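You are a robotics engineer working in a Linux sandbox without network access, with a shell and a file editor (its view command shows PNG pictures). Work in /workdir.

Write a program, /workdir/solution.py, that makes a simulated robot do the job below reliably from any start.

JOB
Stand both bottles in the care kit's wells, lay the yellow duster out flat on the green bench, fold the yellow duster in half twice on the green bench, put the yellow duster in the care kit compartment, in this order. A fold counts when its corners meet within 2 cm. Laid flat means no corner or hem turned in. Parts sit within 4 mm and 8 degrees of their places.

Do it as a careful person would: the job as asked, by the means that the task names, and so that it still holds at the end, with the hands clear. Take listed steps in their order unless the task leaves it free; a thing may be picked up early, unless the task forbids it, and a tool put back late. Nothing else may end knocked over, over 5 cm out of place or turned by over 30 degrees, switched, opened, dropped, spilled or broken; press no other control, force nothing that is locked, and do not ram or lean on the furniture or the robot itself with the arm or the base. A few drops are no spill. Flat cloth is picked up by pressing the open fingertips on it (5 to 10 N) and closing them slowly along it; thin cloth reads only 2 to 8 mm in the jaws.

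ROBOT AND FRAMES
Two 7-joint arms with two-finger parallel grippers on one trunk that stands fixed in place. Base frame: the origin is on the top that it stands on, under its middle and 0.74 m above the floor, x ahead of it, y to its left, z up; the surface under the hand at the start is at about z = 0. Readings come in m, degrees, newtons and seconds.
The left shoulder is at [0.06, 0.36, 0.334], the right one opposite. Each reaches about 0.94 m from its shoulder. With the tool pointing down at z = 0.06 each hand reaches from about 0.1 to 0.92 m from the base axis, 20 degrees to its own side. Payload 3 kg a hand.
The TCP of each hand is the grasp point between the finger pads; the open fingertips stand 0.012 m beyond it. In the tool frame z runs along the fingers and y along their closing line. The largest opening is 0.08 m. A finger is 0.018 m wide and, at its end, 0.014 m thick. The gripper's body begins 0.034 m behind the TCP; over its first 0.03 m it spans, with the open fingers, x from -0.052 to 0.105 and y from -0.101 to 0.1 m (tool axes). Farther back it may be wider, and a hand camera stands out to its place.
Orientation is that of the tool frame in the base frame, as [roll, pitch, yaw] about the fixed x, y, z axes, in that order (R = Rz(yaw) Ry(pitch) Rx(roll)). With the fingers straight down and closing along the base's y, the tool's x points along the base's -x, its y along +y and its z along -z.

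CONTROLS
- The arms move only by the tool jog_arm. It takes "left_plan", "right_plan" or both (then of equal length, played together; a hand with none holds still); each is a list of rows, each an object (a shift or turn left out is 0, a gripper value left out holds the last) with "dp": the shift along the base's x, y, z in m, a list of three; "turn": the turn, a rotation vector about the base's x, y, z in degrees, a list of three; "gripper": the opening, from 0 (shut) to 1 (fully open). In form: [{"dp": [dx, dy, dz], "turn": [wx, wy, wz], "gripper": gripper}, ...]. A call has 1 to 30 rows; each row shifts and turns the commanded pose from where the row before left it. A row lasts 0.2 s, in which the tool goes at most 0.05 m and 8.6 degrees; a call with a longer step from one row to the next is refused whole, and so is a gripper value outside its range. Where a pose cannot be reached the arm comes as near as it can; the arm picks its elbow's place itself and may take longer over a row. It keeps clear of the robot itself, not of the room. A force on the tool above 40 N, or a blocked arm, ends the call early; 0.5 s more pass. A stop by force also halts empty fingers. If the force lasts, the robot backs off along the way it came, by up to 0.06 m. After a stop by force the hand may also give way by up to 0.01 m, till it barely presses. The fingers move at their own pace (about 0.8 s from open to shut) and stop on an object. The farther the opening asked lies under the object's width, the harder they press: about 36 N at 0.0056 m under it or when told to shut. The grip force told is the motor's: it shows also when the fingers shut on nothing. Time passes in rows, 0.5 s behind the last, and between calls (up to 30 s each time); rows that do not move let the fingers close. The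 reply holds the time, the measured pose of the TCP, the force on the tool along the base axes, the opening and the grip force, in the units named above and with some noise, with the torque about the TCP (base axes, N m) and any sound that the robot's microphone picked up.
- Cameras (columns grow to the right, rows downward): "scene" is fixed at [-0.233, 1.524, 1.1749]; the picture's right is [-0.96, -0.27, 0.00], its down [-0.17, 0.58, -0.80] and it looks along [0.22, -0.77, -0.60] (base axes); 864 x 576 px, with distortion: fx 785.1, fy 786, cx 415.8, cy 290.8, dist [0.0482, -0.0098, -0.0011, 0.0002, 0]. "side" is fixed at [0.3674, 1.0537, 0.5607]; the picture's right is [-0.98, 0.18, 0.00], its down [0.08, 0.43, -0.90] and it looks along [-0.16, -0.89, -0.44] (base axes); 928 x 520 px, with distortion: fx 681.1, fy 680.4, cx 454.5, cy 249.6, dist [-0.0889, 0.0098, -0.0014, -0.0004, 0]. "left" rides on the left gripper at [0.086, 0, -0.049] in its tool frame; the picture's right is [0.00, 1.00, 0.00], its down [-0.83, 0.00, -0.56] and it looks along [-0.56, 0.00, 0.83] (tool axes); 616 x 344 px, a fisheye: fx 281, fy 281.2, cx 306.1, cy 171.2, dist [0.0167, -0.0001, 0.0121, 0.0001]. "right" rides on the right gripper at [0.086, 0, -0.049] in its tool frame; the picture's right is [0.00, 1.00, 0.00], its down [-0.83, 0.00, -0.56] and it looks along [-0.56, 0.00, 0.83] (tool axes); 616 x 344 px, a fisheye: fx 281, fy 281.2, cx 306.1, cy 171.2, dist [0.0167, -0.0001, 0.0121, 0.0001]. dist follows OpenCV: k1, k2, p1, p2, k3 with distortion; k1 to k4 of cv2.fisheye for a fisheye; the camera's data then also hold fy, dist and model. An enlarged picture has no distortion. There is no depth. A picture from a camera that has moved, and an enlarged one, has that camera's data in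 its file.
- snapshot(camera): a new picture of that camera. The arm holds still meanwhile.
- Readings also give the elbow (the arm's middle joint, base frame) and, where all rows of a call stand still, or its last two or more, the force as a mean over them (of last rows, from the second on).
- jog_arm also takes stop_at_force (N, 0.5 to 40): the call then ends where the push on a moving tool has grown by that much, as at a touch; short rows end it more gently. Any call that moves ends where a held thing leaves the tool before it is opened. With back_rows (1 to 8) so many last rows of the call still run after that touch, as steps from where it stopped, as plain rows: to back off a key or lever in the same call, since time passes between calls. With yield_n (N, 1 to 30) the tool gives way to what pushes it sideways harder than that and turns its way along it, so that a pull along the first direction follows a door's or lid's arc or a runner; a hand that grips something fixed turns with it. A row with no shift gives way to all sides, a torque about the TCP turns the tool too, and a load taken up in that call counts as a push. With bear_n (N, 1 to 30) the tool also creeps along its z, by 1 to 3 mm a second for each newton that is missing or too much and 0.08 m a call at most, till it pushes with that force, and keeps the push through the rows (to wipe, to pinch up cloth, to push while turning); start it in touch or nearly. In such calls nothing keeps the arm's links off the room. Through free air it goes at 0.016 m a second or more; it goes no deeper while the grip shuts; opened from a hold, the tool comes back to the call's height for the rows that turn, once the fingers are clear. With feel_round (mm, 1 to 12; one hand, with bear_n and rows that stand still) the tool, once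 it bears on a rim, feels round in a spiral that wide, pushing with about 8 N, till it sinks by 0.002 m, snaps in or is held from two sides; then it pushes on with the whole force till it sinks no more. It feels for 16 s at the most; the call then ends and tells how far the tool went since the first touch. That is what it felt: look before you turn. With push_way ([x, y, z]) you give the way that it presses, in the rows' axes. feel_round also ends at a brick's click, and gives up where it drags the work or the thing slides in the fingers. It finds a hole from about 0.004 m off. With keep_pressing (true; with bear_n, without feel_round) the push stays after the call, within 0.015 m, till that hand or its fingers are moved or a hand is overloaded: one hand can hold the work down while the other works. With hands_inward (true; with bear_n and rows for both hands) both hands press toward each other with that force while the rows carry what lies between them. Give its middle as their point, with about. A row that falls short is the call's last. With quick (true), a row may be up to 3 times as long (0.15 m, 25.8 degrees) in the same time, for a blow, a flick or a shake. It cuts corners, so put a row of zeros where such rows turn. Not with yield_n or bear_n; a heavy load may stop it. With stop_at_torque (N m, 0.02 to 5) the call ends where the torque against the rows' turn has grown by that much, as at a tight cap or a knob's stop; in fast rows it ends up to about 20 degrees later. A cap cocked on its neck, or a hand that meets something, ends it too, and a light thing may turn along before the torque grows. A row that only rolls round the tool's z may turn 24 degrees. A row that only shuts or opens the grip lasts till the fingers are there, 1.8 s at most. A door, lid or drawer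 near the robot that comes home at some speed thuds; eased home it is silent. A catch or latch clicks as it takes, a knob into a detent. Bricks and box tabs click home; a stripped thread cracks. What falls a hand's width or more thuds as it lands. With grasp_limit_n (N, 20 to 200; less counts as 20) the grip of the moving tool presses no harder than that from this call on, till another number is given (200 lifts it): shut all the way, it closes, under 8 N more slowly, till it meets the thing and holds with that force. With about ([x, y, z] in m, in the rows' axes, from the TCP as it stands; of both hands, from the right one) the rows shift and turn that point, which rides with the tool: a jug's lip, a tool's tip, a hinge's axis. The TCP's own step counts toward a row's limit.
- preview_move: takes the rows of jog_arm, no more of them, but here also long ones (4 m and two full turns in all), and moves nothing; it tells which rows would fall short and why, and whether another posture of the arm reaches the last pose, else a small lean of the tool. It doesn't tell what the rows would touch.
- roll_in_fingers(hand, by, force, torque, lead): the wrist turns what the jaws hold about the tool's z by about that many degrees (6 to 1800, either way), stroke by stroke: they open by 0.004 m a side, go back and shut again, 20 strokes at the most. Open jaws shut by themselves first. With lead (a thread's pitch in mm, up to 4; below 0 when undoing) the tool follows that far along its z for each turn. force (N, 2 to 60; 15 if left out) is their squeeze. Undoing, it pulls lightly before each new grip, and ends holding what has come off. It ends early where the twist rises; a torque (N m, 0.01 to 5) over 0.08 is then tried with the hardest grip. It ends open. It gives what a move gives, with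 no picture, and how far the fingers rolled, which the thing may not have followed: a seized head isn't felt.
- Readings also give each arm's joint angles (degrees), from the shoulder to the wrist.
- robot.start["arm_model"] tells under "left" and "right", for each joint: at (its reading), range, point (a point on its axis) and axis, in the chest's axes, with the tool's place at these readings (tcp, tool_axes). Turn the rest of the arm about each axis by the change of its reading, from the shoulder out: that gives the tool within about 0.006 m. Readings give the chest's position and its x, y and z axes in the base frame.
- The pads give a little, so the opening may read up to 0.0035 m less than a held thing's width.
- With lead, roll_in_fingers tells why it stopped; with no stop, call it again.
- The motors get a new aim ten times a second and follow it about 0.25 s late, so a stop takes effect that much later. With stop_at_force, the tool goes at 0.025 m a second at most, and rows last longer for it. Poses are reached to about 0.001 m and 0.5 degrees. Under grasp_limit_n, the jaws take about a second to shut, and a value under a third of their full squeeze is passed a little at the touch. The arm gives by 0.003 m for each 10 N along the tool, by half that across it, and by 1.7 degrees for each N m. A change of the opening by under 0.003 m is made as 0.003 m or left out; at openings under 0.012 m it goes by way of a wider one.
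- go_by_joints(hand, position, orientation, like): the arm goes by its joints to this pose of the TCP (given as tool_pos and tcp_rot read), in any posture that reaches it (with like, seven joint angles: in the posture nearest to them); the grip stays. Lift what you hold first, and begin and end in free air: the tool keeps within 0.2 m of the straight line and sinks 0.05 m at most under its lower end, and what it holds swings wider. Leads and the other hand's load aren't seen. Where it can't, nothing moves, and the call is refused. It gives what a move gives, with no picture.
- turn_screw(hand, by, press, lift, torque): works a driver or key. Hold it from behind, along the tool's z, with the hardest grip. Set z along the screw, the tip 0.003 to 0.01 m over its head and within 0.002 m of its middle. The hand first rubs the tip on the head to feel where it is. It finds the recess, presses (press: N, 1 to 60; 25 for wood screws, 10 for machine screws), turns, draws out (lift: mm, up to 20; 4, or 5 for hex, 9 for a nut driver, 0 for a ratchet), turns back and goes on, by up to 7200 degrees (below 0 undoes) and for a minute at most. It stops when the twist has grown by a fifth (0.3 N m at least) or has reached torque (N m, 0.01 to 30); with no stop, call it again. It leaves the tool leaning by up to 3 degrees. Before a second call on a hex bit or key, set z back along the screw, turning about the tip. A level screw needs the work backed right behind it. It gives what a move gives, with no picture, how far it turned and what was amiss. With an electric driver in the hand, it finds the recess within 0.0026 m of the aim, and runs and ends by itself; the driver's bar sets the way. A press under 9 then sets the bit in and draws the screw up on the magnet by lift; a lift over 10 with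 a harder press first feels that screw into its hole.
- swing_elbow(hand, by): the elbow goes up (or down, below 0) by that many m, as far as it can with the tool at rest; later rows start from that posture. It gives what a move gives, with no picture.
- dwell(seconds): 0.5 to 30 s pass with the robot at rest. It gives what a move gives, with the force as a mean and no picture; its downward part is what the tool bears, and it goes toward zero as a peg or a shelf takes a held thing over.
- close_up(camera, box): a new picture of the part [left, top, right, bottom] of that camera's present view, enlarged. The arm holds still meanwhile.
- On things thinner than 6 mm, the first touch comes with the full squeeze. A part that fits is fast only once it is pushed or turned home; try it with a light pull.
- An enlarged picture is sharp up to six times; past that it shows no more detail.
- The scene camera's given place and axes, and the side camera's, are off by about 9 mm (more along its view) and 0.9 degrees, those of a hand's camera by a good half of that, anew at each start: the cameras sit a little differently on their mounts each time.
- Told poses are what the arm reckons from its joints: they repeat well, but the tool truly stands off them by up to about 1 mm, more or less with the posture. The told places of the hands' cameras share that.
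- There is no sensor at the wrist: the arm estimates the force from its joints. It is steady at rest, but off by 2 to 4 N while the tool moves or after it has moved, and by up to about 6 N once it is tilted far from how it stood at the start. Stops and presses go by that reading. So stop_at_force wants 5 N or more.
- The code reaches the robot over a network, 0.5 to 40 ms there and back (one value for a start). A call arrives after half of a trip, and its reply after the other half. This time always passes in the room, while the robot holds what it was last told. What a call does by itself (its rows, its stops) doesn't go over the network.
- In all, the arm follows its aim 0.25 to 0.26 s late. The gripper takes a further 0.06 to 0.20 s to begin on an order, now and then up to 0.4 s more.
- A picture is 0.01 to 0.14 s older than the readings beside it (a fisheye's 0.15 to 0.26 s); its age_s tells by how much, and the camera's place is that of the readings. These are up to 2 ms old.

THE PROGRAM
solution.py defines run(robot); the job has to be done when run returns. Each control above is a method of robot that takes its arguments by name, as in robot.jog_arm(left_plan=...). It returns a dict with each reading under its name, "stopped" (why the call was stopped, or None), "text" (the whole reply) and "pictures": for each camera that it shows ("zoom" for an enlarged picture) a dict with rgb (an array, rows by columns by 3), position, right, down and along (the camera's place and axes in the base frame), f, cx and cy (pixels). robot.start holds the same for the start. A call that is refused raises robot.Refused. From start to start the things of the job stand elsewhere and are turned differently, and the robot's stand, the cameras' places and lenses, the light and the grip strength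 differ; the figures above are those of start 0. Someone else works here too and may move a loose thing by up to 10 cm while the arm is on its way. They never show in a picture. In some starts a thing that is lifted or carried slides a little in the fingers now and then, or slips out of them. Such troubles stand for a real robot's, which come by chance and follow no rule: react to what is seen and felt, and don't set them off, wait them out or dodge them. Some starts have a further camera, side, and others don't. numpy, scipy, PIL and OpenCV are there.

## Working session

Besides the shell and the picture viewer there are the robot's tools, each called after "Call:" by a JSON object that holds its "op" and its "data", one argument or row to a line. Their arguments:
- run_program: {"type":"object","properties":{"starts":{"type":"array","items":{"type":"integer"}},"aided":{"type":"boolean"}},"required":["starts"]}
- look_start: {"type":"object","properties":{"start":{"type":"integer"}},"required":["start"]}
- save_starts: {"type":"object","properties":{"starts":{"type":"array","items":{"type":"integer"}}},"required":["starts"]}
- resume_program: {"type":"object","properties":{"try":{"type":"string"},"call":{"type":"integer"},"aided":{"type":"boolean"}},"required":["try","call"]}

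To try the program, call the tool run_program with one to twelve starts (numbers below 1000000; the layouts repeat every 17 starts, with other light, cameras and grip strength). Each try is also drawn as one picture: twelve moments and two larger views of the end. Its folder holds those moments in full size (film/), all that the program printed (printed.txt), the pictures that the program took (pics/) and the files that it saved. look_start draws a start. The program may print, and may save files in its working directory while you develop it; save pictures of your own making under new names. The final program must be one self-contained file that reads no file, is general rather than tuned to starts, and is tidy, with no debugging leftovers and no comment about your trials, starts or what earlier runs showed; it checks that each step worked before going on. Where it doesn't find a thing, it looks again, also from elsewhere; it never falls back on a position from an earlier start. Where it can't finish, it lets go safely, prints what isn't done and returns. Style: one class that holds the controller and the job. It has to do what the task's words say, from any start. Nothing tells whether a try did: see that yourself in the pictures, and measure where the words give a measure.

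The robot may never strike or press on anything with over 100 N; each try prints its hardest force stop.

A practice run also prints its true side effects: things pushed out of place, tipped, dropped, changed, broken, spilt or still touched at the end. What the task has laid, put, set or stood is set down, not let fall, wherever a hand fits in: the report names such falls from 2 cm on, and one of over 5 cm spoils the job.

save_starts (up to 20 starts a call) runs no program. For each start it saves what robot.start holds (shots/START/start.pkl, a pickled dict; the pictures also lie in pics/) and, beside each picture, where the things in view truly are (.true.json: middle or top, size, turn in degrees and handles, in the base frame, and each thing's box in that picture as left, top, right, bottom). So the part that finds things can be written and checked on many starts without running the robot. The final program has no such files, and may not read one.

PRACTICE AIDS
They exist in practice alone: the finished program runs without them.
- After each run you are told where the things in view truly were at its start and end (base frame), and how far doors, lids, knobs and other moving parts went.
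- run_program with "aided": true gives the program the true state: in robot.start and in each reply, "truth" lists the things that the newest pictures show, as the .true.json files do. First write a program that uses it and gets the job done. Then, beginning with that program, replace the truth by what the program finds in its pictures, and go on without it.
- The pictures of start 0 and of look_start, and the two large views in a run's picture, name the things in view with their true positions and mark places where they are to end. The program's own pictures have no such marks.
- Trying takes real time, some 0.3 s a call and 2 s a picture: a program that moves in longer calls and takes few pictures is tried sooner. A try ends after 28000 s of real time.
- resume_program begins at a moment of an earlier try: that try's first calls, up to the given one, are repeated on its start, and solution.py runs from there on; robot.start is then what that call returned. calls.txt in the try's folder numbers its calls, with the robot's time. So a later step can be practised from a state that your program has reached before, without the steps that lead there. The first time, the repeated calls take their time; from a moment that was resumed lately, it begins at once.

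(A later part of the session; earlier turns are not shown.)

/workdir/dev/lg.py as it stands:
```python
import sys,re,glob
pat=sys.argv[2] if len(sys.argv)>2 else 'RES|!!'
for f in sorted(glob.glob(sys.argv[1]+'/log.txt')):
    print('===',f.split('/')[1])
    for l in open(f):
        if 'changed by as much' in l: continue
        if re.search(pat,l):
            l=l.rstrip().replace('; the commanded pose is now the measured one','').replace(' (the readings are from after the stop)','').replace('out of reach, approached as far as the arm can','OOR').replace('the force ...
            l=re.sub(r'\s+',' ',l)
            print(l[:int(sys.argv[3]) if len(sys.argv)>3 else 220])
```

```bash
cd /workdir; python3 dev/lg.py 'runs/068_start*' 'RES|!!' 200 | head -200
```

```text
=== 068_start0
RES MOVED yellow oil bottle [0.651, -0.308, 0.049] [0.498, -0.44, 0.088] 0
RES kit [ 0.361 -0.443 7.64 ]
RES MOVED yellow oil bottle [0.498, -0.44, 0.088] [0.475, -0.467, 0.087] 0
RES MOVED yellow oil bottle [0.475, -0.467, 0.087] [0.475, -0.467, 0.079] 0
RES first yellow oil bottle 0.024499999999999994 [ 0.467 -0.478 0.132 50. -30. 0. 0. ]
 !! None ['the right tool went since the first touch: [0.0009, -0.0004, -0.0007]'] q=[-1.0, -10.7, -0.2, 133.9, -0.3, 66.8, -1.0] [-12.6, 4.2, -7.4, 150.8, 66.7, 31.8, -130.3]
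RES felt yellow oil bottle 0.023599999999999996 [0.001 0. ]
RES check yellow oil bottle [0.031 0.03 ]
RES MOVED yellow oil bottle [0.476, -0.467, 0.079] [0.333, -0.451, 0.02] 90
RES MOVED yellow oil bottle [0.333, -0.451, 0.02] [0.262, -0.419, 0.02] 90
RES trouble the yellow oil bottle is not to be seen standing
RES MOVED white polish bottle [0.601, -0.467, 0.057] [0.488, -0.384, 0.095] 0
RES kit [ 0.361 -0.443 7.56 ]
RES MOVED white polish bottle [0.488, -0.384, 0.095] [0.454, -0.384, 0.094] 0
RES MOVED white polish bottle [0.454, -0.384, 0.094] [0.454, -0.383, 0.062] 0
RES first white polish bottle -0.00010000000000000286 [ 0.454 -0.383 0.147 0. 0. 0. 0. ]
RES check white polish bottle [0.001 0. ]
RES note 1 hang 4.0 0.149 0.15 call 62 rt 188
RES pinch 0 {'left': (0.0048, 7.6, ([ 0.286, 0.356, -64.508, 32. , 0.05 ]))}
RES note 2 hem 5.8 0.367 0.34 call 78 rt 386
RES pinch 0 {'left': (0.0141, 30.0, ([ 0.39 , 0.106, -80.929, 10. , 0.044])), 'right': (0.0104, 34.3, ([ 0.419, -0.13 , 59.546, 10. , 0.05 ]))}
RES pinch 1 {'left': (0.0078, 22.1, ([ 0.39 , 0.106, -80.929, 10. , 0.037]))}
RES pinch 2 {'left': (0.0074, 20.5, ([ 0.39 , 0.106, -80.929, 10. , 0.03 ]))}
RES stretch 0.237 0.278 [0.0, -0.9, -0.4] [0.7, 2.1, -0.7]
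RES note 3 hang 0.6 0.613 0.57 call 110 rt 706
RES pinch 0 {'left': (0.003, 5.6, ([ 0.429, -0.139, -51.454, 0. , 0.05 ]))}
RES note 4 tips 5.1 0.416 0.39 call 126 rt 835
RES pinch 0 {'right': (0.0033, 8.3, ([ 0.398, -0.075, 106.482, 10. , 0.05 ])), 'left': (0.0033, 7.1, ([ 0.37 , 0.292, -98.583, 20. , 0.05 ]))}
RES stretch 0.368 0.416 [-1.0, -2.3, -0.1] [0.6, 3.9, -0.5]
RES note 5 hem 5.9 0.516 0.49 call 145 rt 1006
 !! row 3 (left hand): F> 40 N [] q=[28.9, 13.7, 0.1, 164.5, -5.7, 21.6, -1.7] [41.6, 32.3, 1.8, 128.3, -3.2, 19.3, -83.6]
RES pinch 0 {'right': (0.0022, 6.4, ([ 0.444, 0.008, 129.887, 0. , 0.044])), 'left': (0.003, 10.1, ([ 0.288, 0.234, -36.352, 20. , 0.05 ]))}
RES stretch 0.274 0.282 [-0.4, 0.1, -0.8] [1.7, 0.8, -2.8]
RES note 6 wipe 0 0.887 0.81 call 166 rt 1183
RES wipe 0.6 [ 0.43 -0.079] [ 0.651 -0.759]
RES note 7 flip 7.3 0.895 0.82 call 178 rt 1236
RES pinch 0 {'right': (0.0022, 35.7, ([ 0.426, -0.107, 86.984, 10. , 0.044])), 'left': (0.0019, 35.3, ([ 0.435, 0.157, -93.016, 10. , 0.044]))}
RES stretch 0.264 0.293 [-0.2, -0.6, -0.5] [2.1, 2.5, -3.3]
RES note 8 corners 4.2 0.844 0.78 call 194 rt 1365
RES pinch 0 {'left': (0.003, 6.2, ([ 0.515, 0.134, -95.473, 10. , 0.044])), 'right': (0.003, 5.0, ([ 0.488, -0.16 , 82.986, 10. , 0.044]))}
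RES stretch 0.295 0.298 [-0.3, 0.7, 0.1] [1.5, 1.3, -3.0]
RES note 9 wipe 0 1.036 0.94 call 215 rt 1513
RES wipe 1.1 [ 0.231 -0.081] [-0.7 -0.714]
RES note 10 flip 10.4 1.045 0.96 call 227 rt 1573
 !! row 1 (left hand): F> 40 N [] q=[56.0, 12.7, -6.5, 167.3, -38.0, 19.1, -3.4] [61.1, 16.0, -2.5, 158.6, -22.9, 24.6, -8.3]
RES pinch 0 {'left': (0.0, 24.6, ([ 0.217, 0.173, -90.796, 20. , 0.044])), 'right': (0.0, 27.9, ([ 0.222, -0.106, 89.204, 20. , 0.044]))}
 !! row 3 (left hand): F> 40 N [] q=[55.7, 12.3, -6.4, 167.5, -37.9, 19.1, -3.8] [60.8, 15.9, -2.4, 158.6, -22.9, 24.4, -8.6]
RES pinch 1 {'left': (0.003, 5.0, ([ 0.217, 0.173, -90.796, 20. , 0.051])), 'right': (0.0022, 6.1, ([ 0.222, -0.106, 89.204, 20. , 0.051]))}
RES stretch 0.279 0.285 [-1.0, -3.5, -0.5] [0.6, 2.5, -1.1]
RES note 11 corners 8.8 0.824 0.76 call 254 rt 1789
 !! row 1 (right hand): F> 40 N [] q=[44.3, 15.0, 2.6, 160.7, -35.9, 23.6, -6.2] [52.1, 14.7, -2.3, 161.3, -33.2, 22.6, -7.8]
RES pinch 0 {'left': (0.0022, 36.0, ([ 0.255, 0.149, -88.445, 20. , 0.044])), 'right': (0.0096, 35.8, ([ 0.247, -0.143, 90.15 , 20. , 0.044]))}
RES stretch 0.292 0.306 [2.0, -2.8, -0.3] [2.0, 2.7, -1.1]
RES note 12 iron 0 0.97 0.89 call 273 rt 1900
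RES IRON 1 [ 0.542 -0.123 0.011] 0 0 [0.548, -0.127, 0.008]
RES force [-0.8, -1.1, 9.2]
RES IRON 1 [ 0.542 -0.123 0.011] 0.003 1 [0.549, -0.126, 0.008]
RES force [-0.3, -0.9, 15.6]
RES IRON 1 [ 0.542 -0.123 0.011] 0.006 10 [0.55, -0.127, 0.008]
RES note 13 tug 5.5 0.974 0.89 call 310 rt 2037
RES note 14 iron 0 1.035 0.95 call 320 rt 2075
RES IRON 1 [ 0.489 -0.15 0.008] 0 0 [0.488, -0.149, 0.008]
RES force [-0.8, 1.7, 9.1]
RES IRON 1 [ 0.489 -0.15 0.008] 0.003 1 [0.488, -0.15, 0.008]
RES force [-0.5, 4.1, 14.6]
RES IRON 1 [ 0.489 -0.15 0.008] 0.006 10 [0.488, -0.15, 0.008]
RES note 15 tug 5.7 1.034 0.95 call 357 rt 2219
RES note 16 corners 4.3 1.044 0.96 call 371 rt 2263
RES pinch 0 {'right': (0.003, 6.1, ([ 0.415, -0.139, 82.063, 10. , 0.044])), 'left': (0.003, 8.1, ([ 0.438, 0.156, -92.443, 10. , 0.044]))}
RES stretch 0.296 0.298 [-0.6, -2.6, -0.3] [1.2, 2.4, -2.1]
RES note 17 tug 5.0 1.034 0.94 call 395 rt 2416
RES note 18 tug 9.1 1.066 0.97 call 408 rt 2470
=== 068_start1
RES MOVED yellow oil bottle [0.542, -0.187, 0.049] [0.558, -0.493, 0.087] 1
RES MOVED yellow oil bottle [0.558, -0.493, 0.087] [0.559, -0.517, 0.087] 1
RES kit [ 0.453 -0.476 2.46 ]
RES MOVED yellow oil bottle [0.557, -0.519, 0.087] [0.557, -0.519, 0.054] 0
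RES first yellow oil bottle 0.0 [ 0.555 -0.519 0.132 30. 0. 0. 0. ]
RES check yellow oil bottle [0. 0.001]
RES MOVED white polish bottle [0.459, -0.297, 0.057] [0.583, -0.407, 0.095] 1
RES kit [ 0.455 -0.475 2.92 ]
RES MOVED white polish bottle [0.583, -0.407, 0.095] [0.553, -0.423, 0.095] 1
RES MOVED white polish bottle [0.553, -0.423, 0.095] [0.554, -0.423, 0.062] 1
RES first white polish bottle -0.0006000000000000033 [ 0.553 -0.423 0.147 30. 0. 0. 0. ]
RES check white polish bottle [-0. 0.001]
RES note 1 hang 3.3 0.19 0.18 call 43 rt 128
 !! row 9 (left hand): F> 40 N [] q=[-18.8, 15.2, -4.7, 161.7, -82.1, 18.8, -9.7] [1.1, -10.7, -2.2, 133.9, -0.9, 66.7, -0.9]
RES pinch 0 {'left': (0.0051, 4.1, ([ 0.322, 0.462, -68.057, 20. , 0.05 ]))}
RES note 2 corners 4.0 0.356 0.33 call 59 rt 237
RES pinch 0 {'left': (0.0019, 26.7, ([ 0.5 , 0.143, -110.877, 10. , 0.044])), 'right': (0.0029, 27.0, ([ 0.372, -0.089, 26.92 , 10. , 0.044]))}
RES stretch 0.265 0.287 [-0.7, -4.4, -2.2] [1.4, 2.9, 1.3]
RES note 3 corners 9.5 0.491 0.45 call 82 rt 454
RES pinch 0 {'right': (0.0022, 27.0, ([ 0.385, -0.137, 89.611, 20. , 0.044])), 'left': (0.0029, 2.4, ([ 0.389, 0.155, -93.63 , 20. , 0.044]))}
RES stretch 0.293 0.311 [1.0, -2.3, -1.8] [1.0, 1.0, -0.3]
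RES note 4 tug 5.0 1.036 0.94 call 106 rt 653
RES note 5 fold1 12.1 1.103 1.0 call 116 rt 695
RES fold1 [0.37 0.19] [0. 1.] curling [[ 0.167 0.175]
 !! row 1 (left hand): F> 40 N [] q=[40.2, 17.7, -2.7, 154.8, -35.0, 24.7, -15.0] [45.3, 21.3, -1.9, 147.2, -31.7, 28.3, -19.5]
RES pinch 0 {'left': (0.0026, 27.3, ([ 0.327, 0.166, -86.721, 20. , 0.044])), 'right': (0.0029, 3.7, ([ 0.343, -0.112, 93.279, 20. , 0.044]))}
RES stretch 0.278 0.294 [-3.6, -0.7, -0.8] [5.7, 0.0, 2.0]
 !! None ["right hand OOR: row 2 (row 2: the arm would meet the robot's body; short by 0.009 m and 0.0 degrees)"] q=[14.0, 26.8, -2.2, 134.8, 6.8, 28.2, -174.1] [56.9, 45.3, 18.7, 104.1, -23.6, 34.4, 
RES RESULT F1 d01 d23 d12 d30 d02 d13 [ 66. 4. 286. 304. 307. 284.] [0.16 0.32] 0.95
RES note 6 F1 0 0.539 0.49 call 138 rt 901
RES note 7 corners 12.3 0.54 0.49 call 148 rt 935
RES pinch 0 {'left': (0.0045, 5.1, ([ 0.513, 0.23 , -186.554, -10. , 0.044])), 'right': (0.0045, 7.5, ([0.218, 0.231, 1.79 , 0. , 0.044]))}
RES pinch 1 {'left': (0.0026, 27.2, ([ 0.513, 0.23 , -186.554, -10. , 0.037])), 'right': (0.0067, 13.1, ([0.218, 0.231, 1.79 , 0. , 0.037]))}
RES pinch 2 {'right': (0.0019, 26.9, ([0.218, 0.231, 1.79 , 0. , 0.03 ]))}
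RES stretch 0.295 0.298 [1.7, -3.2, 0.6] [1.2, 3.6, 2.5]
RES note 8 corners 5.8 0.594 0.55 call 186 rt 1291
RES pinch 0 {'left': (0.0022, 26.8, ([ 0.374, 0.184, -86.151, 20. , 0.044])), 'right': (0.0026, 26.8, ([ 0.406, -0.109, 95.151, 10. , 0.044]))}
RES stretch 0.295 0.299 [2.1, -4.6, -1.7] [1.5, 0.7, 0.7]
RES note 9 fold1 8.1 1.057 0.95 call 205 rt 1464
RES fold1 [0.37 0.19] [0. 1.] curling [[ 0.197 -0.131]
RES pinch 0 {'left': (0.0029, 4.3, ([ 0.47 , 0.018, -0.919, 0. , 0.044])), 'right': (0.0029, 27.0, ([ 0.204, 0.022, 179.081, 20. , 0.044]))}
RES stretch 0.266 0.282 [-4.3, 1.2, -0.5] [5.2, 0.5, 1.9]
RES refused it found no way there; nothing moved left [ 0.511 0.287 0.24 -0. 10. 0. 0.056] [ 8.691 -3.229 0. 135.153 1.771 57.979 7.624] [21.2, 14.0, -11.8, 138.8, 7.2, 37.5, 3.2]
RES refused it found no way there; nothing moved left [ 0.5 0.37 0.3 0. 10. 0. 0.08] [ -1.196 -10.659 -0. 133.779 -0.228 66.882 -1.087] [21.2, 14.0, -11.8, 138.8, 7.2, 37.5, 3.2]
RES refused it found no way there; nothing moved left [0.5 0.37 0.3 0. 0. 0. 0.08] [ -1.276 -16.295 -0. 141.425 -0.003 54.874 -1.273] [21.2, 14.0, -11.8, 138.8, 7.2, 37.5, 3.2]
RES RESULT F1 d01 d23 d12 d30 d02 d13 [316. 299. 21. 39. 335. 281.] [0.165 0.334] 0.93
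RES note 10 F1 0 0.566 0.52 call 228 rt 1655
RES note 11 corners 5.1 0.57 0.52 call 238 rt 1684
RES pinch 0 {'right': (0.0038, 26.5, ([ 0.216, 0.147, -3.037, 0. , 0.044])), 'left': (0.0029, 3.6, ([ 0.496, 0.136, -180.737, -10. , 0.044]))}
RES pinch 1 {'right': (0.0042, 27.2, ([ 0.216, 0.147, -3.037, 0. , 0.037]))}
RES pinch 2 {'right': (0.0006, 0.2, ([ 0.216, 0.147, -3.037, 0. , 0.03 ]))}
RES note 12 corners 7.1 0.529 0.49 call 271 rt 1931
RES pinch 0 {'left': (0.0048, 27.2, ([ 0.482, 0.136, -192.941, -10. , 0.044])), 'right': (0.0026, 26.8, ([ 0.191, 0.183, -8.296, 0. , 0.044]))}
RES pinch 1 {'left': (0.0032, 4.4, ([ 0.482, 0.136, -192.941, -10. , 0.037]))}
RES stretch 0.295 0.311 [-0.7, -0.8, 1.0] [2.7, -1.7, 2.3]
RES note 13 hang 1.0 0.445 0.42 call 301 rt 2165
RES pinch 0 {'left': (0.0032, 26.3, ([ 0.489, 0.2 , 52.962, 10. , 0.05 ]))}
RES note 14 hang 2.1 0.281 0.27 call 313 rt 2243
RES pinch 0 {'left': (0.0045, 26.0, ([ 0.354, 0.176, 31.446, 20. , 0.05 ]))}
=== 068_start10
RES MOVED yellow oil bottle [0.506, -0.312, 0.049] [0.32, -0.535, 0.087] 1
RES kit [ 0.298 -0.426 -74.46 ]
RES MOVED yellow oil bottle [0.32, -0.535, 0.087] [0.277, -0.536, 0.087] 1
RES MOVED yellow oil bottle [0.277, -0.536, 0.087] [0.277, -0.536, 0.054] 1
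RES first yellow oil bottle 0.0 [ 0.279 -0.536 0.132 0. 20. 0. 0. ]
RES check yellow oil bottle [-0.002 0. ]
RES MOVED white polish bottle [0.504, -0.403, 0.057] [0.406, -0.51, 0.095] 0
RES kit [ 0.298 -0.426 -74.54 ]
RES MOVED white polish bottle [0.406, -0.51, 0.095] [0.37, -0.51, 0.095] 0
RES MOVED white polish bottle [0.37, -0.51, 0.095] [0.371, -0.51, 0.062] 0
RES first white polish bottle 0.00019999999999999185 [ 0.37 -0.51 0.147 0. 0. 0. 0. ]
RES check white polish bottle [-0. 0.]
RES note 1 hang 1.9 0.181 0.18 call 42 rt 117
 !! row 3 (left hand): F> 40 N [] q=[-1.3, 20.0, 5.6, 151.3, 52.5, 22.0, -155.4] [-1.3, -10.6, 0.1, 133.8, -0.1, 66.9, -0.9]
RES pinch 0 {'left': (0.0036, 4.9, ([ 0.421, 0.328, -108.177, -20. , 0.05 ]))}
RES note 2 hang 1.9 0.314 0.29 call 57 rt 207
RES pinch 0 {'left': (0.0036, 38.4, ([ 0.335, 0.162, -73.836, 20. , 0.05 ]))}
RES note 3 hem 4.1 0.311 0.28 call 70 rt 354
RES pinch 0 {'left': (0.0036, 7.3, ([ 0.394, 0.105, -84.131, 10. , 0.044])), 'right': (0.0038, 6.1, ([ 0.38 , -0.119, 70.066, 10. , 0.05 ]))}
RES pinch 1 {'left': (0.0036, 8.9, ([ 0.394, 0.105, -84.131, 10. , 0.037]))}
RES pinch 2 {'left': (0.0032, 38.2, ([ 0.394, 0.105, -84.131, 10. , 0.03 ]))}
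RES stretch 0.224 0.242 [-1.8, -2.0, -0.6] [1.4, 3.3, 0.8]
 !! row 2 (right hand): F> 40 N [] q=[28.7, 25.1, 0.8, 140.9, -22.1, 22.1, -29.8] [33.6, 27.3, 0.6, 136.5, -16.1, 25.0, -24.4]
RES note 4 corners 5.8 0.379 0.35 call 109 rt 691
RES pinch 0 {'right': (0.0038, 12.3, ([ 0.489, -0.072, 1.441, 10. , 0.044])), 'left': (0.0017, 38.1, ([ 0.324, 0.133, -75.47 , 20. , 0.044]))}
RES pinch 1 {'right': (0.0007, 0.0, ([ 0.489, -0.072, 1.441, 10. , 0.037]))}
RES pinch 2 {'right': (0.0013, 0.1, ([ 0.489, -0.072, 1.441, 10. , 0.044]))}
RES stretch 0.263 0.311 [1.1, -0.3, -0.8] [0.9, 2.2, 1.1]
 !! row 4 (right hand): F> 40 N [] q=[30.4, 17.9, 2.1, 154.6, -63.4, 22.6, -19.9] [24.5, 20.0, 12.3, 152.2, 47.3, 20.5, 27.4]
RES note 5 hang 0.3 0.285 0.27 call 147 rt 1096
RES pinch 0 {'left': (0.0027, 7.4, ([ 0.576, 0.154, -14.156, 0. , 0.05 ]))}
RES note 6 hem 5.5 0.35 0.32 call 163 rt 1242
RES pinch 0 {'left': (0.002, 5.3, ([ 0.383, 0.194, -103.201, 20. , 0.044])), 'right': (0.0022, 37.8, ([ 0.408, -0.069, 20.352, 10. , 0.05 ]))}
RES stretch 0.264 0.284 [-0.1, -4.6, -0.4] [-0.2, 4.2, 0.2]
RES note 7 corners 7.3 0.752 0.68 call 188 rt 1429
RES pinch 0 {'left': (0.0045, 9.3, ([ 0.456, 0.102, -176.282, -10. , 0.044])), 'right': (0.0028, 7.1, ([ 0.2 , 0.043, 15.606, 10. , 0.044]))}
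RES stretch 0.262 0.269 [0.6, -3.2, -1.3] [-0.1, 3.5, 0.6]
 !! row 1 (left hand): F> 40 N [] q=[-30.0, 45.9, 64.7, 160.8, 64.5, -23.9, -139.2] [63.4, 19.6, -14.6, 152.4, -20.4, 24.7, -23.6]
RES note 8 tug 20.0 0.921 0.84 call 212 rt 1646
RES note 9 tug 10.0 0.992 0.9 call 226 rt 1702
RES note 10 corners 11.8 1.006 0.91 call 239 rt 1751
RES pinch 0 {'right': (0.0024, 37.4, ([ 0.282, -0.032, -2.205, 10. , 0.044])), 'left': (0.0024, 38.5, ([ 0.577, -0.035, -0.839, -10. , 0.044]))}
RES stretch 0.295 0.3 [-1.3, -4.1, -1.0] [1.8, 4.4, -0.2]
RES note 11 tug 3.2 1.014 0.92 call 260 rt 1888
RES note 12 iron 0 1.102 1.0 call 270 rt 1925
RES IRON 3 [ 0.223 -0.06 0.01 ] 0 0 [0.216, -0.064, 0.007]
RES force [-0.8, 1.4, 8.7]
RES IRON 3 [ 0.223 -0.06 0.01 ] 0.003 1 [0.216, -0.064, 0.007]
RES force [-0.5, 4.7, 19.6]
RES IRON 3 [ 0.223 -0.06 0.01 ] 0.006 10 [0.216, -0.064, 0.007]
RES note 13 fold1 4.8 1.098 1.0 call 304 rt 2056
RES fold1 [0.4 0.03] [0. 1.] curling [[ 0.214 -0.063]
RES pinch 0 {'left': (0.0027, 9.4, ([ 0.545, -0.033, -22.512, 0. , 0.044])), 'right': (0.0028, 6.4, ([ 0.288, 0.073, 157.488, 20. , 0.044]))}
RES stretch 0.278 0.281 [-3.3, -0.3, -0.7] [4.2, 2.0, 2.3]
RES RESULT F1 d01 d23 d12 d30 d02 d13 [ 26. 13. 300. 314. 321. 294.] [0.161 0.324] 0.97
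RES note 14 F1 0 0.562 0.51 call 327 rt 2206
RES note 15 fold2 6.7 0.562 0.51 call 327 rt 2206
RES pinch 0 {'left': (0.0021, 38.3, ([ 0.521, 0.085, -88.914, -18. , 0.048])), 'right': (0.0025, 19.3, ([ 0.523, -0.031, 90.254, -18. , 0.048]))}
RES RESULT F2 d01 d23 d12 d30 d02 d13 [154. 13. 215. 73. 82. 212.] [0.167 0.189] 0.86
RES note 16 F2 0 0.304 0.29 call 343 rt 2281
RES wipe 1.0 [ 0.35 -0.022] [-1. -0.012]
RES wipe 1.2 [0.349 0.07 ] [-1. -0.012]
RES RESULT F2 d01 d23 d12 d30 d02 d13 [211. 11. 209. 16. 6. 209.] [0.162 0.187] 0.88
RES note 17 F2 0 0.294 0.26 call 361 rt 2355
RES wipe 0.8 [ 0.281 -0.005] [-0.699 -0.715]
RES RESULT F2 d01 d23 d12 d30 d02 d13 [212. 9. 209. 12. 5. 210.] [0.161 0.189] 0.87Traceback (most recent call last):
  File "/workdir/dev/lg.py", line 10, in <module>
    print(l[:int(sys.argv[3]) if len(sys.argv)>3 else 220])
    ~~~~~^^^^^^^^^^^^^^^^^^^^^^^^^^^^^^^^^^^^^^^^^^^^^^^^^^
BrokenPipeError: [Errno 32] Broken pipe
```

```bash
cd /workdir; cat src/00_head.py src/50_duster.py src/60_cloth.py
```

```text
"""Stows two bottles in a care kit, then spreads, folds and stows a duster.

A hand pose is the array [x, y, z, yaw, pitch, roll, opening]: the TCP in m, the turn about the
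vertical (0: jaws close along y, camera toward the robot), the degrees by which the wrist leans
away from the camera (pitch) and along the closing line (roll), and the jaws' opening in m.
"""
import itertools

import cv2
import numpy as np
from scipy.optimize import least_squares
from scipy.sparse.csgraph import dijkstra
from scipy.spatial.transform import Rotation

LEFT, RIGHT = 'left', 'right'
HANDS = (LEFT, RIGHT)
OTHER = {LEFT: RIGHT, RIGHT: LEFT}
SIDE = {LEFT: 1.0, RIGHT: -1.0}
SQUARE = np.array([[1, 1], [-1, 1], [-1, -1], [1, -1]])
FULL_OPENING = 0.08
FINGERS_DOWN = Rotation.from_euler('y', 180, degrees=True)
CAMERA_MOUNT = np.array([0.086, 0.0, -0.049])
CAMERA_AXES = np.array([[0, 1, 0], [-0.827, 0, -0.562], [-0.562, 0, 0.827]])

# Balls (tool x, y, z, radius) that enclose the two fingers, the gripper, its camera and the wrist.
HAND_BALLS = np.array([
    [0, 0, -0.004, 0.014], [0, 0, -0.004, 0.014], [0, -0.07, -0.066, 0.036], [0, -0.025, -0.066, 0.036],
    [0, 0.025, -0.066, 0.036], [0, 0.07, -0.066, 0.036], [0.088, 0, -0.052, 0.022],
    [0.05, 0, -0.08, 0.025], [-0.035, 0, -0.07, 0.028], [0, -0.04, -0.13, 0.052],
    [0, 0.04, -0.13, 0.052], [0, 0, -0.19, 0.058], [0, 0, -0.255, 0.05]])
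UPPER_ARM, FOREARM, WRIST_OFFSET, HAND_LENGTH = 0.327, 0.393, 0.088, 0.2104
FOREARM_KINK, SPAN_RANGE = 0.215, (0.245, 0.68)
LINK_RADII = (0.08, 0.085, 0.075, 0.07, 0.075, 0.085, 0.085)
JOINT_LIMITS = ((-160, -95, -60, 10, -130, 5, -204), (160, 95, 60, 171, 130, 175, 115))
ELBOW = len(HAND_BALLS) + 5
LEANS = np.array(list(itertools.product((-30.0, -20.0, -10.0, 0.0, 10.0, 20.0, 32.0, 45.0), (-18.0, 0.0, 18.0))))
MAST_BALLS = np.array([[0, 0, z, 0.06] for z in np.arange(0.03, 0.9, 0.08)])
BASE_BALLS = np.array([[0, 0, -0.28, 0.085], [0, 0, -0.2, 0.075], [0, 0, -0.11, 0.085], [0, 0, 0, 0.11]])

MAP_ORIGIN, MAP_SHAPE, MAP_CELL = np.array([-0.1, -0.8]), (450, 800), 0.002
CLUTTER_HEIGHT, HANDLE_HEIGHT = 0.12, 0.063
TRAVEL_HEIGHT, SWING_DISTANCE, STEADY, WORST_COST = 0.1, 0.15, 100.0, 14.0

# The kit's own frame has its origin in the kit's middle and x toward the wells.
KIT_HALF, KIT_TOP, KIT_FLOOR = np.array([0.135, 0.105]), 0.03, 0.005
COMPARTMENT_MIDDLE, COMPARTMENT_HALF = np.array([-0.0315, 0.0]), np.array([0.098, 0.1])
CAP_RADIUS, CAP_HEIGHT, SHOULDER_HEIGHT = 0.01, 0.018, 0.012
BOTTLES = {
    'yellow oil bottle': dict(radius=0.015, height=0.098, label=(0.029, 0.0635), well=(0.1, -0.048), white=False),
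    'white polish bottle': dict(radius=0.02, height=0.113, label=(0.0425, 0.0765), well=(0.1, 0.047), white=True)}

DUSTER, LAYER, TWILL, FINGER_HALF = 0.3, 0.0023, 0.0095, 0.009
PINCH, WIDE_PINCH, PINCH_INSET, HEM_INSET, BEAK = 0.044, 0.048, 0.008, 0.012, 0.028
FLAP_SHORT = 0.084
# What the jaws read with a pleat of so many layers between them.
ANY_LAYERS, ONE_LAYER = (0.0009, 1.0), (0.0009, 0.0034)


class Trouble(Exception):
    """A step could not be done."""

    # ------------------------------------------------------------------ seeing the duster

    def see_duster(self):
        """The duster's outline as seen from above; looks again, also from elsewhere, if it isn't seen whole."""
        targets = [self.duster_place, self.duster_place, (0.38, 0.3), (0.38, -0.1), self.kit[:2], (0.3, 0.1)]
        for attempt in range(8):
            target = np.array(targets[attempt % len(targets)])
            hand = LEFT if target[1] > -0.08 else RIGHT
            view = self.look_at(hand, raised(target, 0.0), 0.46 + 0.03 * min(attempt, 2), 0, 310 + 16 * min(attempt, 2))
            mask = self.cloth_mask(view, 0.001)
            if not mask.any():
                continue
            outline = max(cv2.findContours(mask, cv2.RETR_EXTERNAL, cv2.CHAIN_APPROX_NONE)[0], key=len)
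            outline = MAP_ORIGIN + 0.001 * outline[:, 0, ::-1]
            self.duster_place = middle = (outline.min(axis=0) + outline.max(axis=0)) / 2
            beyond = outline + 0.006 * (outline - middle) / np.linalg.norm(outline - middle, axis=1, keepdims=True)
            if sampled(view, view['smooth'], raised(beyond, 0.0))[:, 3].min() > 0.5:
                self.map_bench([view])
                self.duster = self.described(view, outline)
                return self.duster
            targets.insert(attempt + 1, middle)
        raise Trouble('the duster is not to be seen')

    @staticmethod
    def described(view, outline):
        """Area, middle and convex corners of an outline, which runs anticlockwise with points 2 mm apart."""
        area = cv2.contourArea(outline.astype(np.float32), True)
        outline = outline if area > 0 else outline[::-1]
        outline = np.mean([np.roll(outline, shift, axis=0) for shift in (-1, 0, 1)], axis=0)
        length = np.cumsum(np.linalg.norm(outline - np.roll(outline, 1, axis=0), axis=1))
        steps = np.arange(0, length[-1], 0.002)
        outline = np.column_stack([np.interp(steps, length, column, period=length[-1]) for column in outline.T])
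        count = len(outline)
        before, after = (np.roll(outline, shift, axis=0) - outline for shift in (8, -8))
        angles = (np.degrees(np.arctan2(*before.T[::-1]) - np.arctan2(*after.T[::-1]))) % 360
        inward = unit(np.roll(outline, -3, axis=0) - np.roll(outline, 3, axis=0))[:, None, ::-1] * [-1, 1]
        bands = sampled(view, np.log(view['smooth'][..., :2].clip(0.02)).mean(axis=2),
                        raised(outline[:, None] + inward * np.array([[2, 3, 4, 12, 15, 18]]).T / 1000, 0.002))
        rounding = np.abs(bands[:, :3].mean(axis=1) - bands[:, 3:].mean(axis=1))
        corners = []
        for index in np.flatnonzero((angles < 135) & (angles <= np.min(
                [np.roll(angles, shift) for shift in range(-7, 8)], axis=0))):
            lines, runs, shades = [], [], []
            for way in (1, -1):
                points = outline[(index + way * np.arange(3, count // 2)) % count]
                run = 8
                while run < min(len(points), 160):
                    off = (points[:run] - points[0]) @ across(unit(points[run] - points[0]))
                    bend = unit(points[run] - points[run - 5]) @ unit(points[run - 5] - points[max(run - 25, 0)])
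                    if np.abs(off).max() > 0.002 + 0.00008 * run or bend < 0.8:
                        break
                    run += 1
                near = points[:int(np.clip(run - 3, 6, 25))]
                direction = np.linalg.svd(near - near.mean(axis=0))[2][0]
                lines.append((near.mean(axis=0), direction * np.sign(direction @ (near[-1] - near[0]))))
                runs.append(points[max(run - 3, 0)])
                shades.append([rounding[(index + way * np.arange(6, end)) % count].mean() for end in (22, run)])
            (first, along), (second, back) = lines
            angle = (bearing(back) - bearing(along)) % 360
            point = outline[index]
            if 30 < angle < 150:
                point = first + along * ((second - first) @ across(back)) / (along @ across(back))
            blunt = np.linalg.norm(outline - point, axis=1).min()
            near, whole = np.transpose(shades)
            corners.append(dict(tip=outline[index], point=point if blunt < 0.012 else outline[index], blunt=blunt,
                                merit=-0.9 * np.log(near.sum() + 0.003) - 0.04 * abs(angle - 90) - 1.5,
                                hems=-0.55 * np.log(whole + 0.003) - 200 * blunt - 0.7, sides=(along, back), ends=runs,
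                                runs=np.linalg.norm(np.array(runs) - point, axis=1)))
        shading = np.linalg.norm(blurred(view['smooth'][..., :3], 0.5) - blurred(view['smooth'][..., :3], 2.5), axis=2)
        view['shading'] = (shading / np.linalg.norm(view['smooth'][..., :3], axis=2).clip(0.05)).astype(np.float32)
        frame = cv2.boxPoints(cv2.minAreaRect(outline.astype(np.float32))).astype(float)
        frame = frame if cv2.contourArea(frame.astype(np.float32), True) > 0 else frame[::-1]
        size = np.sort(np.linalg.norm(frame[:2] - frame[1:3], axis=1))
        quad = []
        for point, before, after in zip(frame, np.roll(frame, 1, axis=0), np.roll(frame, -1, axis=0)):
            sides = unit(np.array([before, after]) - point)
            local = (outline - point) @ sides.T
            bands = [local[(np.abs(local[:, 1 - axis] - 0.035) < 0.02) & (local[:, axis] < 0.04), axis] for axis in (0, 1)]
            quad.append(point + np.array([np.median(band) if len(band) else 0.04 for band in bands]) @ sides)
        missing = np.linalg.norm(outline[:, None] - quad, axis=2).min(axis=0)
        return dict(outline=outline, missing=missing, quad=np.array(quad), area=abs(area) / DUSTER ** 2, corners=corners, view=view, frame=frame, size=size,
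                    fill=abs(area) / size.prod(), middle=frame.mean(axis=0))

    @staticmethod
    def shading_at(duster, points):
        return sampled(duster['view'], duster['view']['shading'], raised(points, 0.002))

    @staticmethod
    def curling_corners(duster):
        """The two corners on the diagonal that crosses the twill's ribs, which are the ones that curl."""
        count, cell, view = 320, 0.0005, duster['view']
        weave = top_view(view, np.log(view['rgb'][..., :2].mean(axis=2) + 4), duster['middle'] - count * cell / 2,
                         (count, count), cell, 0.002)
        power = np.abs(np.fft.fft2((weave - blurred(weave, 8)) * np.outer(*[np.hanning(count)] * 2))) ** 2
        waves = grid(*[np.fft.fftfreq(count, cell)] * 2)
        ribs = np.abs(np.linalg.norm(waves, axis=1) * TWILL - 1) < 0.2
        return max((duster['quad'][first::2] for first in (0, 1)), key=lambda pair: power.ravel()[
            ribs & (np.abs(unit(waves) @ unit(pair[1] - pair[0])) > 0.98)].max())

    # ------------------------------------------------------------------ handling the duster

    def off_kit(self, points):
        """How far points on the bench are from the kit."""
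        return np.linalg.norm(np.maximum(np.abs(turned(points - self.kit[:2], -self.kit[2])) - KIT_HALF, 0), axis=-1)

    def ground_room(self, points):
        """How far points on the bench are from anything that stands on it."""
        cells = np.clip(np.rint((points - MAP_ORIGIN) / MAP_CELL).astype(int), 0, np.array(MAP_SHAPE) - 1)
        return np.minimum(self.room[cells[..., 0], cells[..., 1]], self.off_kit(points))

    def place_for(self, size, wish):
        """The middle of a free patch of bench of this size (along x and y), as little beside the wished one as can be."""
        middles = grid([wish[0]], np.arange(-0.1, 0.3, 0.01))
        patch = grid(*(np.linspace(-length / 2, length / 2, 12) for length in size))
        room = self.ground_room(middles[:, None] + patch).min(axis=1)
        return middles[np.argmin(np.linalg.norm(middles - wish, axis=1) + 5 * np.maximum(0.06 - room, 0))]

    def touch_height(self, pose):
        """The TCP's height when the fingertips touch the bare bench, or the kit's floor."""
        inside = np.all(np.abs(turned(pose[:2] - self.kit[:2], -self.kit[2])) < KIT_HALF)
        return 0.012 * np.cos(np.radians(pose[4])) + 0.007 * abs(np.sin(np.radians(pose[4]))) + KIT_FLOOR * inside

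    def above(self, poses, height):
        """These poses with the fingertips at a height over the ground."""
        return {hand: changed(pose, z=self.touch_height(pose) + height) for hand, pose in poses.items()}

    def holds_cloth(self, hand):
        return self.aim[hand][6] < 0.01 and self.state[hand + '_opening'] > 0.0008

    def press(self, poses, clear, depth):
        """Lowers each hand from a clear height till it meets the cloth, and presses it in by depth."""
        self.move(self.above(poses, clear))
        near, floor = self.above(poses, min(clear, 0.008)), self.above(poses, 0.0003)
        for hand in poses:
            self.move({hand: near[hand], 'step': 0.005}, {hand: floor[hand], 'step': 0.002}, stop_at_force=7)
        log('touch', {h: round(self.measured(h)[2] - self.touch_height(poses[h]), 4) for h in poses})
        pressed = {hand: changed(pose, z=max(self.measured(hand)[2] - depth, pose[2])) for hand, pose in floor.items()}
        self.move(pressed)
        return pressed

    def work_jaws(self, poses, inward, openings):
        """Takes pressed jaws through openings; the finger on the inward side, if there is one, stays in place."""
        self.move(*({hand: changed(pose, pose[:2] + np.multiply(inward, (pose[6] - opening) / 2), opening=opening)
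                     for hand, pose in poses.items() for opening in [openings[hand][stage]]}
                    for stage in range(len(next(iter(openings.values()))))), {'rows': 2})

    def pinch(self, poses, clear, inward=(0.0, 0.0), readings=None, depth=0.0025):
        """Presses the open fingertips on the cloth and closes them. Returns whether all hands then hold cloth.

        A hand whose jaws read outside their range of readings wipes its pleat out and tries a wider or narrower one.
        """
        hands, readings = list(poses), dict(zip(poses, readings or [ANY_LAYERS] * 2))
        for attempt in range(3):
            pressed = self.press(poses, clear, depth)
            self.pinch_width.update({hand: pose[6] for hand, pose in poses.items()})
            openings = {hand: [*np.linspace(pose[6], 0.013, 4), 0.0] for hand, pose in poses.items()}
            self.work_jaws(pressed, inward, {hand: stages[1:] for hand, stages in openings.items()})
            for _ in range(3):
                self.move({hand: changed(self.aim[hand], z=self.aim[hand][2] + 0.002, opening=0.0) for hand in poses
                           if self.state['stopped'] or self.state[hand + '_finger_force'] < 12}, {'rows': 3})
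            log('RES pinch', attempt, {h: (self.state[h + '_opening'], self.state[h + '_finger_force'], poses[h][[0, 1, 3, 4, 6]]) for h in poses})
            lack = {hand: np.sign(np.clip(reading, *readings[hand]) - reading)
                    for hand in poses for reading in [self.state[hand + '_opening']]}
            poses = {hand: changed(pose, opening=min(pose[6] + 0.007 * lack[hand], FULL_OPENING))
                     for hand, pose in poses.items() if lack[hand]}
            if attempt == 2 or not poses:
                break
            self.work_jaws({hand: pressed[hand] for hand in poses}, inward, {hand: openings[hand][-2::-1] for hand in poses})
            self.move(self.above({hand: self.aim[hand] for hand in poses}, clear))
        return all(map(self.holds_cloth, hands))

    def drop_cloth(self):
        """Lowers whatever cloth is held to the bench, opens the jaws and lifts the hands."""
        hands = [hand for hand in HANDS if self.aim[hand][6] == 0 or self.aim[hand][2] < 0.08]
        if hands:
            low, high = self.leaned({hand: [changed(self.aim[hand], z=z) for z in (0.024, TRAVEL_HEIGHT)] for hand in hands})
< truncated lines 238-251 >
... None else unit(pose[:2] - centre) * width / 2, turn * share))
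            for xy, z, share, width in stops]) for pose in poses]

    @staticmethod
    def path_to(end, forward, stops):
        """The TCP's points at stops, each a distance short of the end and a height of the fingertips."""
        return [raised(end - forward * short, 0.012 + height) for short, height in stops]

    @staticmethod
    def glide(length, travel):
        """Stops on which cloth that hangs this long touches the bench on the move, and trails behind."""
        return [(travel, length + 0.05), (travel, length + 0.015), (travel - 0.09, length - 0.03), (0.33 * travel, 0.45 * length)]

    def stretched(self, legs, widest):
        """Draws the hands apart till the cloth is taut. Returns the legs with the hands that far apart."""
        line = self.aim[LEFT][:2] - self.aim[RIGHT][:2]
        wider = unit(line) * np.clip((widest - np.linalg.norm(line)) / 2, 0.003, 0.06)
        self.move({hand: changed(self.aim[hand], xy=self.aim[hand][:2] + SIDE[hand] * wider) for hand in HANDS},
                  step=0.003, stop_at_force=6)
        apart = np.linalg.norm(self.aim[LEFT][:2] - self.aim[RIGHT][:2]) - 0.004
        log('RES stretch', round(np.linalg.norm(line), 3), round(apart, 3), self.state['left_wrist_force'], self.state['right_wrist_force'])
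        return self.leaned({hand: [changed(leg[hand], xy=(leg[LEFT][:2] + leg[RIGHT][:2] + SIDE[hand] * apart * unit(line)) / 2)
                                   for leg in legs] for hand in HANDS})

    # ------------------------------------------------------------------ laying the duster flat

    @staticmethod
    def tip_spot(duster, tip):
        """A pinch across a tip of the outline: its pose, by how much its yaw may differ, and what the jaws may read."""
        outline = duster['outline']
        inward = unit(outline[np.linalg.norm(outline - tip, axis=1) < 0.05].mean(axis=0) - tip)
        return pose_of(tip + 0.018 * inward, 0.014, bearing(inward), opening=0.05), 35, ANY_LAYERS

    @staticmethod
    def corner_spot(point, along, inward, readings=ANY_LAYERS):
        """A pinch in a corner, for carrying the hem that runs along from it."""
        return pose_of(point + (HEM_INSET + PINCH / 2) * inward + (FINGER_HALF + 0.001) * along, 0.014,
                       bearing(inward) - 90, opening=PINCH), 0, readings

    def hang_out(self, spot):
        """Lifts the duster by one spot and trails it out along y, which brings a corner to its far end.

        Returns where the spot has come to lie, or None.
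        """
        pose, play, _ = spot
        middle = self.place_for((0.16, 0.44), (0.4, 0.12))
        ends = [middle + 0.2 * forward for forward in np.array([[0, -1], [0, 1]])]
        paths = [self.path_to(end, unit(end - middle), self.glide(0.4, 0.5) + [(0.03, 0.05), (0, 0.012)]) for end in ends]
        ways = [(20 * np.maximum(0.1 - self.off_kit(path[0][:2]), 0), self.carry_tracks([pose], 0, path, None), [play])
                for path in paths]
        cost, index, legs = self.plan_tracks(ways)
        if cost > WORST_COST or not self.travel(legs[1]):
            return None
        self.note('hang', legs[0], cost)
        if self.pinch(legs[0], 0.03) and self.move(*shut(legs[1:])):
            self.duster_place = middle
        self.drop_cloth()
        return ends[index]

    def spread(self, spots, inward, what, over=False):
        """Lifts the duster by two spots, stretches it between the hands and trails it out along x.

        For a hem, inward is the direction from it into the cloth, and over turns the duster onto its other face.
        Returns whether it was tried.
        """
        poses, plays, readings = zip(*spots)
        line = poses[0][:2] - poses[1][:2]
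        if inward is None:
            widest, ahead, stops = 0.39, 0.09, self.glide(0.2, 0.27) + [(0.02, 0.03), (0, 0.012)]
        else:
            widest, ahead = 0.285, 0.05 - HEM_INSET
            stops = self.glide(DUSTER - PINCH - HEM_INSET, 0.295 - HEM_INSET)
            stops += [(-HEM_INSET - 0.002, HEM_INSET + 0.012), (0, 0.005)]
        apart = np.clip(widest, np.linalg.norm(line), np.linalg.norm(line) + 0.05)
        ways, courses = [], []
        for angle, side, shift in itertools.product((0, 25, -25, 180, 155, 205), (90, -90), (0.035, 0, -0.035, -0.07)):
            turn, forward = wrapped(angle + side - bearing(line)), heading(angle)
            if abs(turn) < 120 and abs(shift - 0.03 * forward[0]) < 0.07 and (inward is None or (turned(inward, turn) @ forward > 0) == over):
                middle = self.place_for((0.24, apart + 0.02), (0.39 + 0.01 * forward[0] + shift, 0.02))
                path = self.path_to(middle + ahead * forward, forward, stops)
                ways.append((abs(turn) / 90 + 30 * abs(shift) + 6 * abs(forward[1]), self.carry_tracks(poses, turn, path, apart), plays))
                courses.append((middle, forward))
        cost, index, legs = self.plan_tracks(ways)
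        log('  option', what, round(cost, 2), courses[index])
        if cost > WORST_COST or not self.travel(legs[1]):
            return False
        self.note(what, legs[0], cost)
        if self.pinch(legs[0], 0.012, readings=readings) and self.move(*shut(legs[1:5])):
            self.duster_place, self.laid = courses[index]
            legs = self.stretched(shut(legs[5:]), widest + 0.03)
            if self.move(*legs[:-1], {'rows': 1}, {**self.above(legs[-1], stops[-1][1]), 'step': 0.008}, step=0.035) and inward is not None and not over:
                self.work_jaws(self.press(legs[-1], 0.005, 0.002), -self.laid,
                               {hand: np.linspace(0, self.pinch_width[hand] + 0.002, 4)[1:] for hand in HANDS})
        self.drop_cloth()
        return True

    def tug(self, duster, second):
        """Presses the fingertips on the most pleated hem, or on the one opposite, and draws it outward.

        Returns whether it was tried.
        """
        hems = [np.roll(duster['quad'], -index, axis=0) for index in range(4)]
        depths = np.array([np.linalg.norm(hem[2:].mean(axis=0) - hem[:2].mean(axis=0)) for hem in hems])
        shares = grid(np.linspace(0.05, 0.95, 30), np.linspace(0.04, 0.4, 90))
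        pleats = [np.mean(self.shading_at(duster, hem[0] + shares @ (hem[[1, 3]] - hem[0])) ** 2) for hem in hems]
        index = (np.argmax(pleats * np.exp(-depths / 0.006)) + 2 * second) % 4
        along = unit(hems[index][1] - hems[index][0])
        outward, way = -across(along), max(depths.max(), DUSTER) - depths[index] + 0.035
        tracks = [np.array([pose_of(corner + 0.04 * side * along + (gone - 0.008) * outward, 0.014, bearing(outward), opening=0.05)
                            for gone in (0, way)]) for corner, side in zip(hems[index], (1, -1))]
        cost, _, legs = self.plan_tracks([(0, tracks, [0, 0])], STEADY)
        log('  option tug', round(cost, 2), depths, np.array(pleats) * 1e4, way)
        if cost > 3 * WORST_COST or not self.travel(self.above(legs[0], 0.04)):
            return False
        self.note('tug', legs[0], cost)
        self.tugged = duster['area']
        pressed = self.press(legs[0], 0.01, 0.0012)
        self.move({hand: changed(pose, z=pressed[hand][2]) for hand, pose in legs[1].items()}, {'rows': 1}, step=0.015)
        self.drop_cloth()
        return True

    def hem_options(self, duster):
        """(merit, two spots, direction into the cloth) of the hems by which the duster can be lifted.

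        A merit is the log odds of having the duster's own hem and corners there, rather than folds.
        """
        options, outline, spread_out = [], duster['outline'], duster['area'] > 0.72
        layers = ANY_LAYERS if spread_out else ONE_LAYER

        def merit_of(corner, side):
            patch = corner['point'] + grid(*[np.arange(0.007, 0.06, 0.001)] * 2) @ np.array(corner['sides'])
            return corner['merit'] + corner['hems'][side] - spread_out * np.percentile(self.shading_at(duster, patch), 97) / 0.03

        for corner, side in itertools.product(duster['corners'], (0, 1)):
            along = unit(corner['ends'][side] - corner['point'])
            inward = across(along) * (1, -1)[side]
            offsets = outline - corner['point']
            reach = np.where(np.abs(offsets @ inward) < 0.025 + 0.12 * offsets @ along, offsets @ along, 0)
            end, length = outline[np.argmax(reach)], reach.max()
            if corner['runs'][side] < 0.07 or not 0.22 < length < 0.335:
                continue
            spot, merit = self.corner_spot(corner['point'], along, corner['sides'][1 - side], layers), merit_of(corner, side)
            mate = min(duster['corners'], key=lambda other: np.linalg.norm(other['point'] - end))
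            if np.linalg.norm(mate['point'] - end) < 0.03 and merit_of(mate, 1 - side) > -0.5 and length > 0.27:
                options.append((1.5 + (merit + merit_of(mate, 1 - side)) / 2,
                                [spot, self.corner_spot(mate['point'], -along, mate['sides'][side], layers)], inward, 'corners'))
            elif not spread_out or merit > 0:
                options.append((merit - 9 * abs(length - 0.29) - spread_out, [spot, self.tip_spot(duster, end)], inward, 'hem'))
        if spread_out:
            options += [(1.5 - duster['missing'][[index, index - 1]].sum() / 0.02, *self.frame_hem(duster, index), 'frame')
                        for index in range(4)]
        return options

    def frame_hem(self, duster, index):
        """The two spots of the hem that ends at this corner of a spread duster, and the direction into the cloth."""
        frame, outline = duster['frame'][[index - 1, index]], duster['outline']
        along = unit(frame[1] - frame[0])
        nearest = [outline[np.argmin(np.linalg.norm(outline - point, axis=1))] for point in frame]
        return [self.corner_spot(point, way * along, across(along)) for point, way in zip(nearest, (1, -1))], across(along)

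    def turn_out(self, anchor, forward):
        """Flips a hem or corner that lies turned back: one fingertip holds the cloth, the other pushes forward."""
        openings = np.linspace(0.008, FULL_OPENING, 10)
        track = np.array([pose_of(anchor + forward * opening / 2, 0.018, bearing(forward) - 90, opening=opening)
                          for opening in openings[[0, -1]]])
        cost, _, legs = self.plan_tracks([(0, [track], [0])], STEADY)
        log('RES wipe', round(cost, 1), anchor, forward)
        if cost < 2 * WORST_COST and self.travel(self.above(legs[0], 0.04)):
            (hand, pose), = self.press(legs[0], 0.018, 0.002).items()
            self.move(*({hand: tipped(changed(pose, pose[:2] + forward * (opening - openings[0]) / 2, opening=opening), forward,
                                      -np.degrees(0.0008 / (opening + 0.014)))} for opening in openings), {'rows': 2})
            self.move({hand: changed(self.aim[hand], z=TRAVEL_HEIGHT)})

    def is_flat(self, duster):
        """Whether the outline is a full square with four sharp corners."""
        log('flat?', duster['size'], round(duster['fill'], 3), duster['missing'])
        return (duster['size'][0] > 0.28 and np.ptp(duster['size']) < 0.012 and duster['fill'] > 0.945
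                and duster['missing'].max() < 0.008)

    def touch_up(self, duster, tried):
        """Mends a nearly flat duster by a means that isn't yet in the list of those tried. Returns whether there was one.

        A turned corner is wiped out; if it lies underneath, the duster is turned over; a pleat is tugged out.
        """
        if duster['area'] < 0.68 or duster['fill'] < 0.84:
            return False
        turned_in = [index for index in np.argsort(-duster['missing']) if duster['missing'][index] >= 0.008]
        for index in turned_in:
            corner, outward = duster['quad'][index], unit(duster['quad'][index] - duster['middle'])
            way = tuple(np.sign(turned(outward, 20)))
            if duster['missing'][index] < 0.035 and way not in tried:
                tried.append(way)
                self.note('wipe')
                self.turn_out(corner - (2 * duster['missing'][index] + 0.03) * outward, outward)
                return True
        if turned_in and duster['missing'].max() < 0.02 and duster['size'][0] > 0.25 and 'over' not in tried:
            hems = sorted((turned_in[0], (turned_in[0] + 1) % 4), key=lambda hem: abs(self.frame_hem(duster, hem)[1][1]))
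            tried[:] = ['over']
            return any(self.spread(*self.frame_hem(duster, hem), 'flip', True) for hem in hems)
        if duster['missing'].max() < 0.011 and 'over' not in tried and tried.count('tug') < 2:
            tried.append('tug')
            return self.tug(duster, tried.count('tug') == 2 and duster['area'] < self.tugged + 0.02)
        return False

    def lay_flat(self):
        """Lifts the duster and trails it out, by ever better spots, till it lies flat.

        Hung by any spot it shows a corner, hung by that the opposite one, and spread by both a hem.
        """
        best, stalled, hangs, tried, held = 0.0, 0, 0, [], np.array([0.4, -0.5])
        for _ in range(80):
            duster = self.see_duster()
            if self.is_flat(duster):
                return duster
            if self.touch_up(duster, tried):
                continue
            tried = []
            best, stalled = (duster['area'], 0) if duster['area'] > min(best + 0.05, 0.8) else (best, stalled + 1)
            outline = duster['outline'][::2]
            apart = np.linalg.norm(outline[:, None] - outline, axis=2)
            tips = [self.tip_spot(duster, outline[index]) for index in np.unravel_index(np.argmax(apart), apart.shape)]
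            options = [option for option in self.hem_options(duster) if option[0] > stalled - 0.3 or duster['area'] > 0.8]
            options = sorted(options, key=lambda option: self.chance.normal(-option[0], 0.25))[:4]
            if hangs and apart.max() > 0.365 - 0.02 * hangs:
                options.append((0, tips, None, 'tips'))
            log('  merits', stalled, [(round(o[0], 1), o[3]) for o in options], np.round([c['merit'] for c in duster['corners']], 1))
            if stalled < 4 and any(self.spread(*option[1:]) for option in options):
                hangs = 0
                continue
            corners = sorted(duster['corners'], key=lambda corner: -corner['merit'])
            spots = [self.tip_spot(duster, corner['tip']) for corner in corners if corner['merit'] > 0.8 and min(corner['runs']) > 0.03]
            spots = (spots + sorted(tips, key=lambda spot: -np.linalg.norm(spot[0][:2] - held))) * (hangs < 4)
            ends = map(self.hang_out, spots + [self.tip_spot(duster, point) for point in self.chance.choice(outline, 6)])
            held = next((end for end in ends if end is not None), held)
            best, hangs = 0.0, hangs % 4 + 1
        raise Trouble('the duster does not lie flat')
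```

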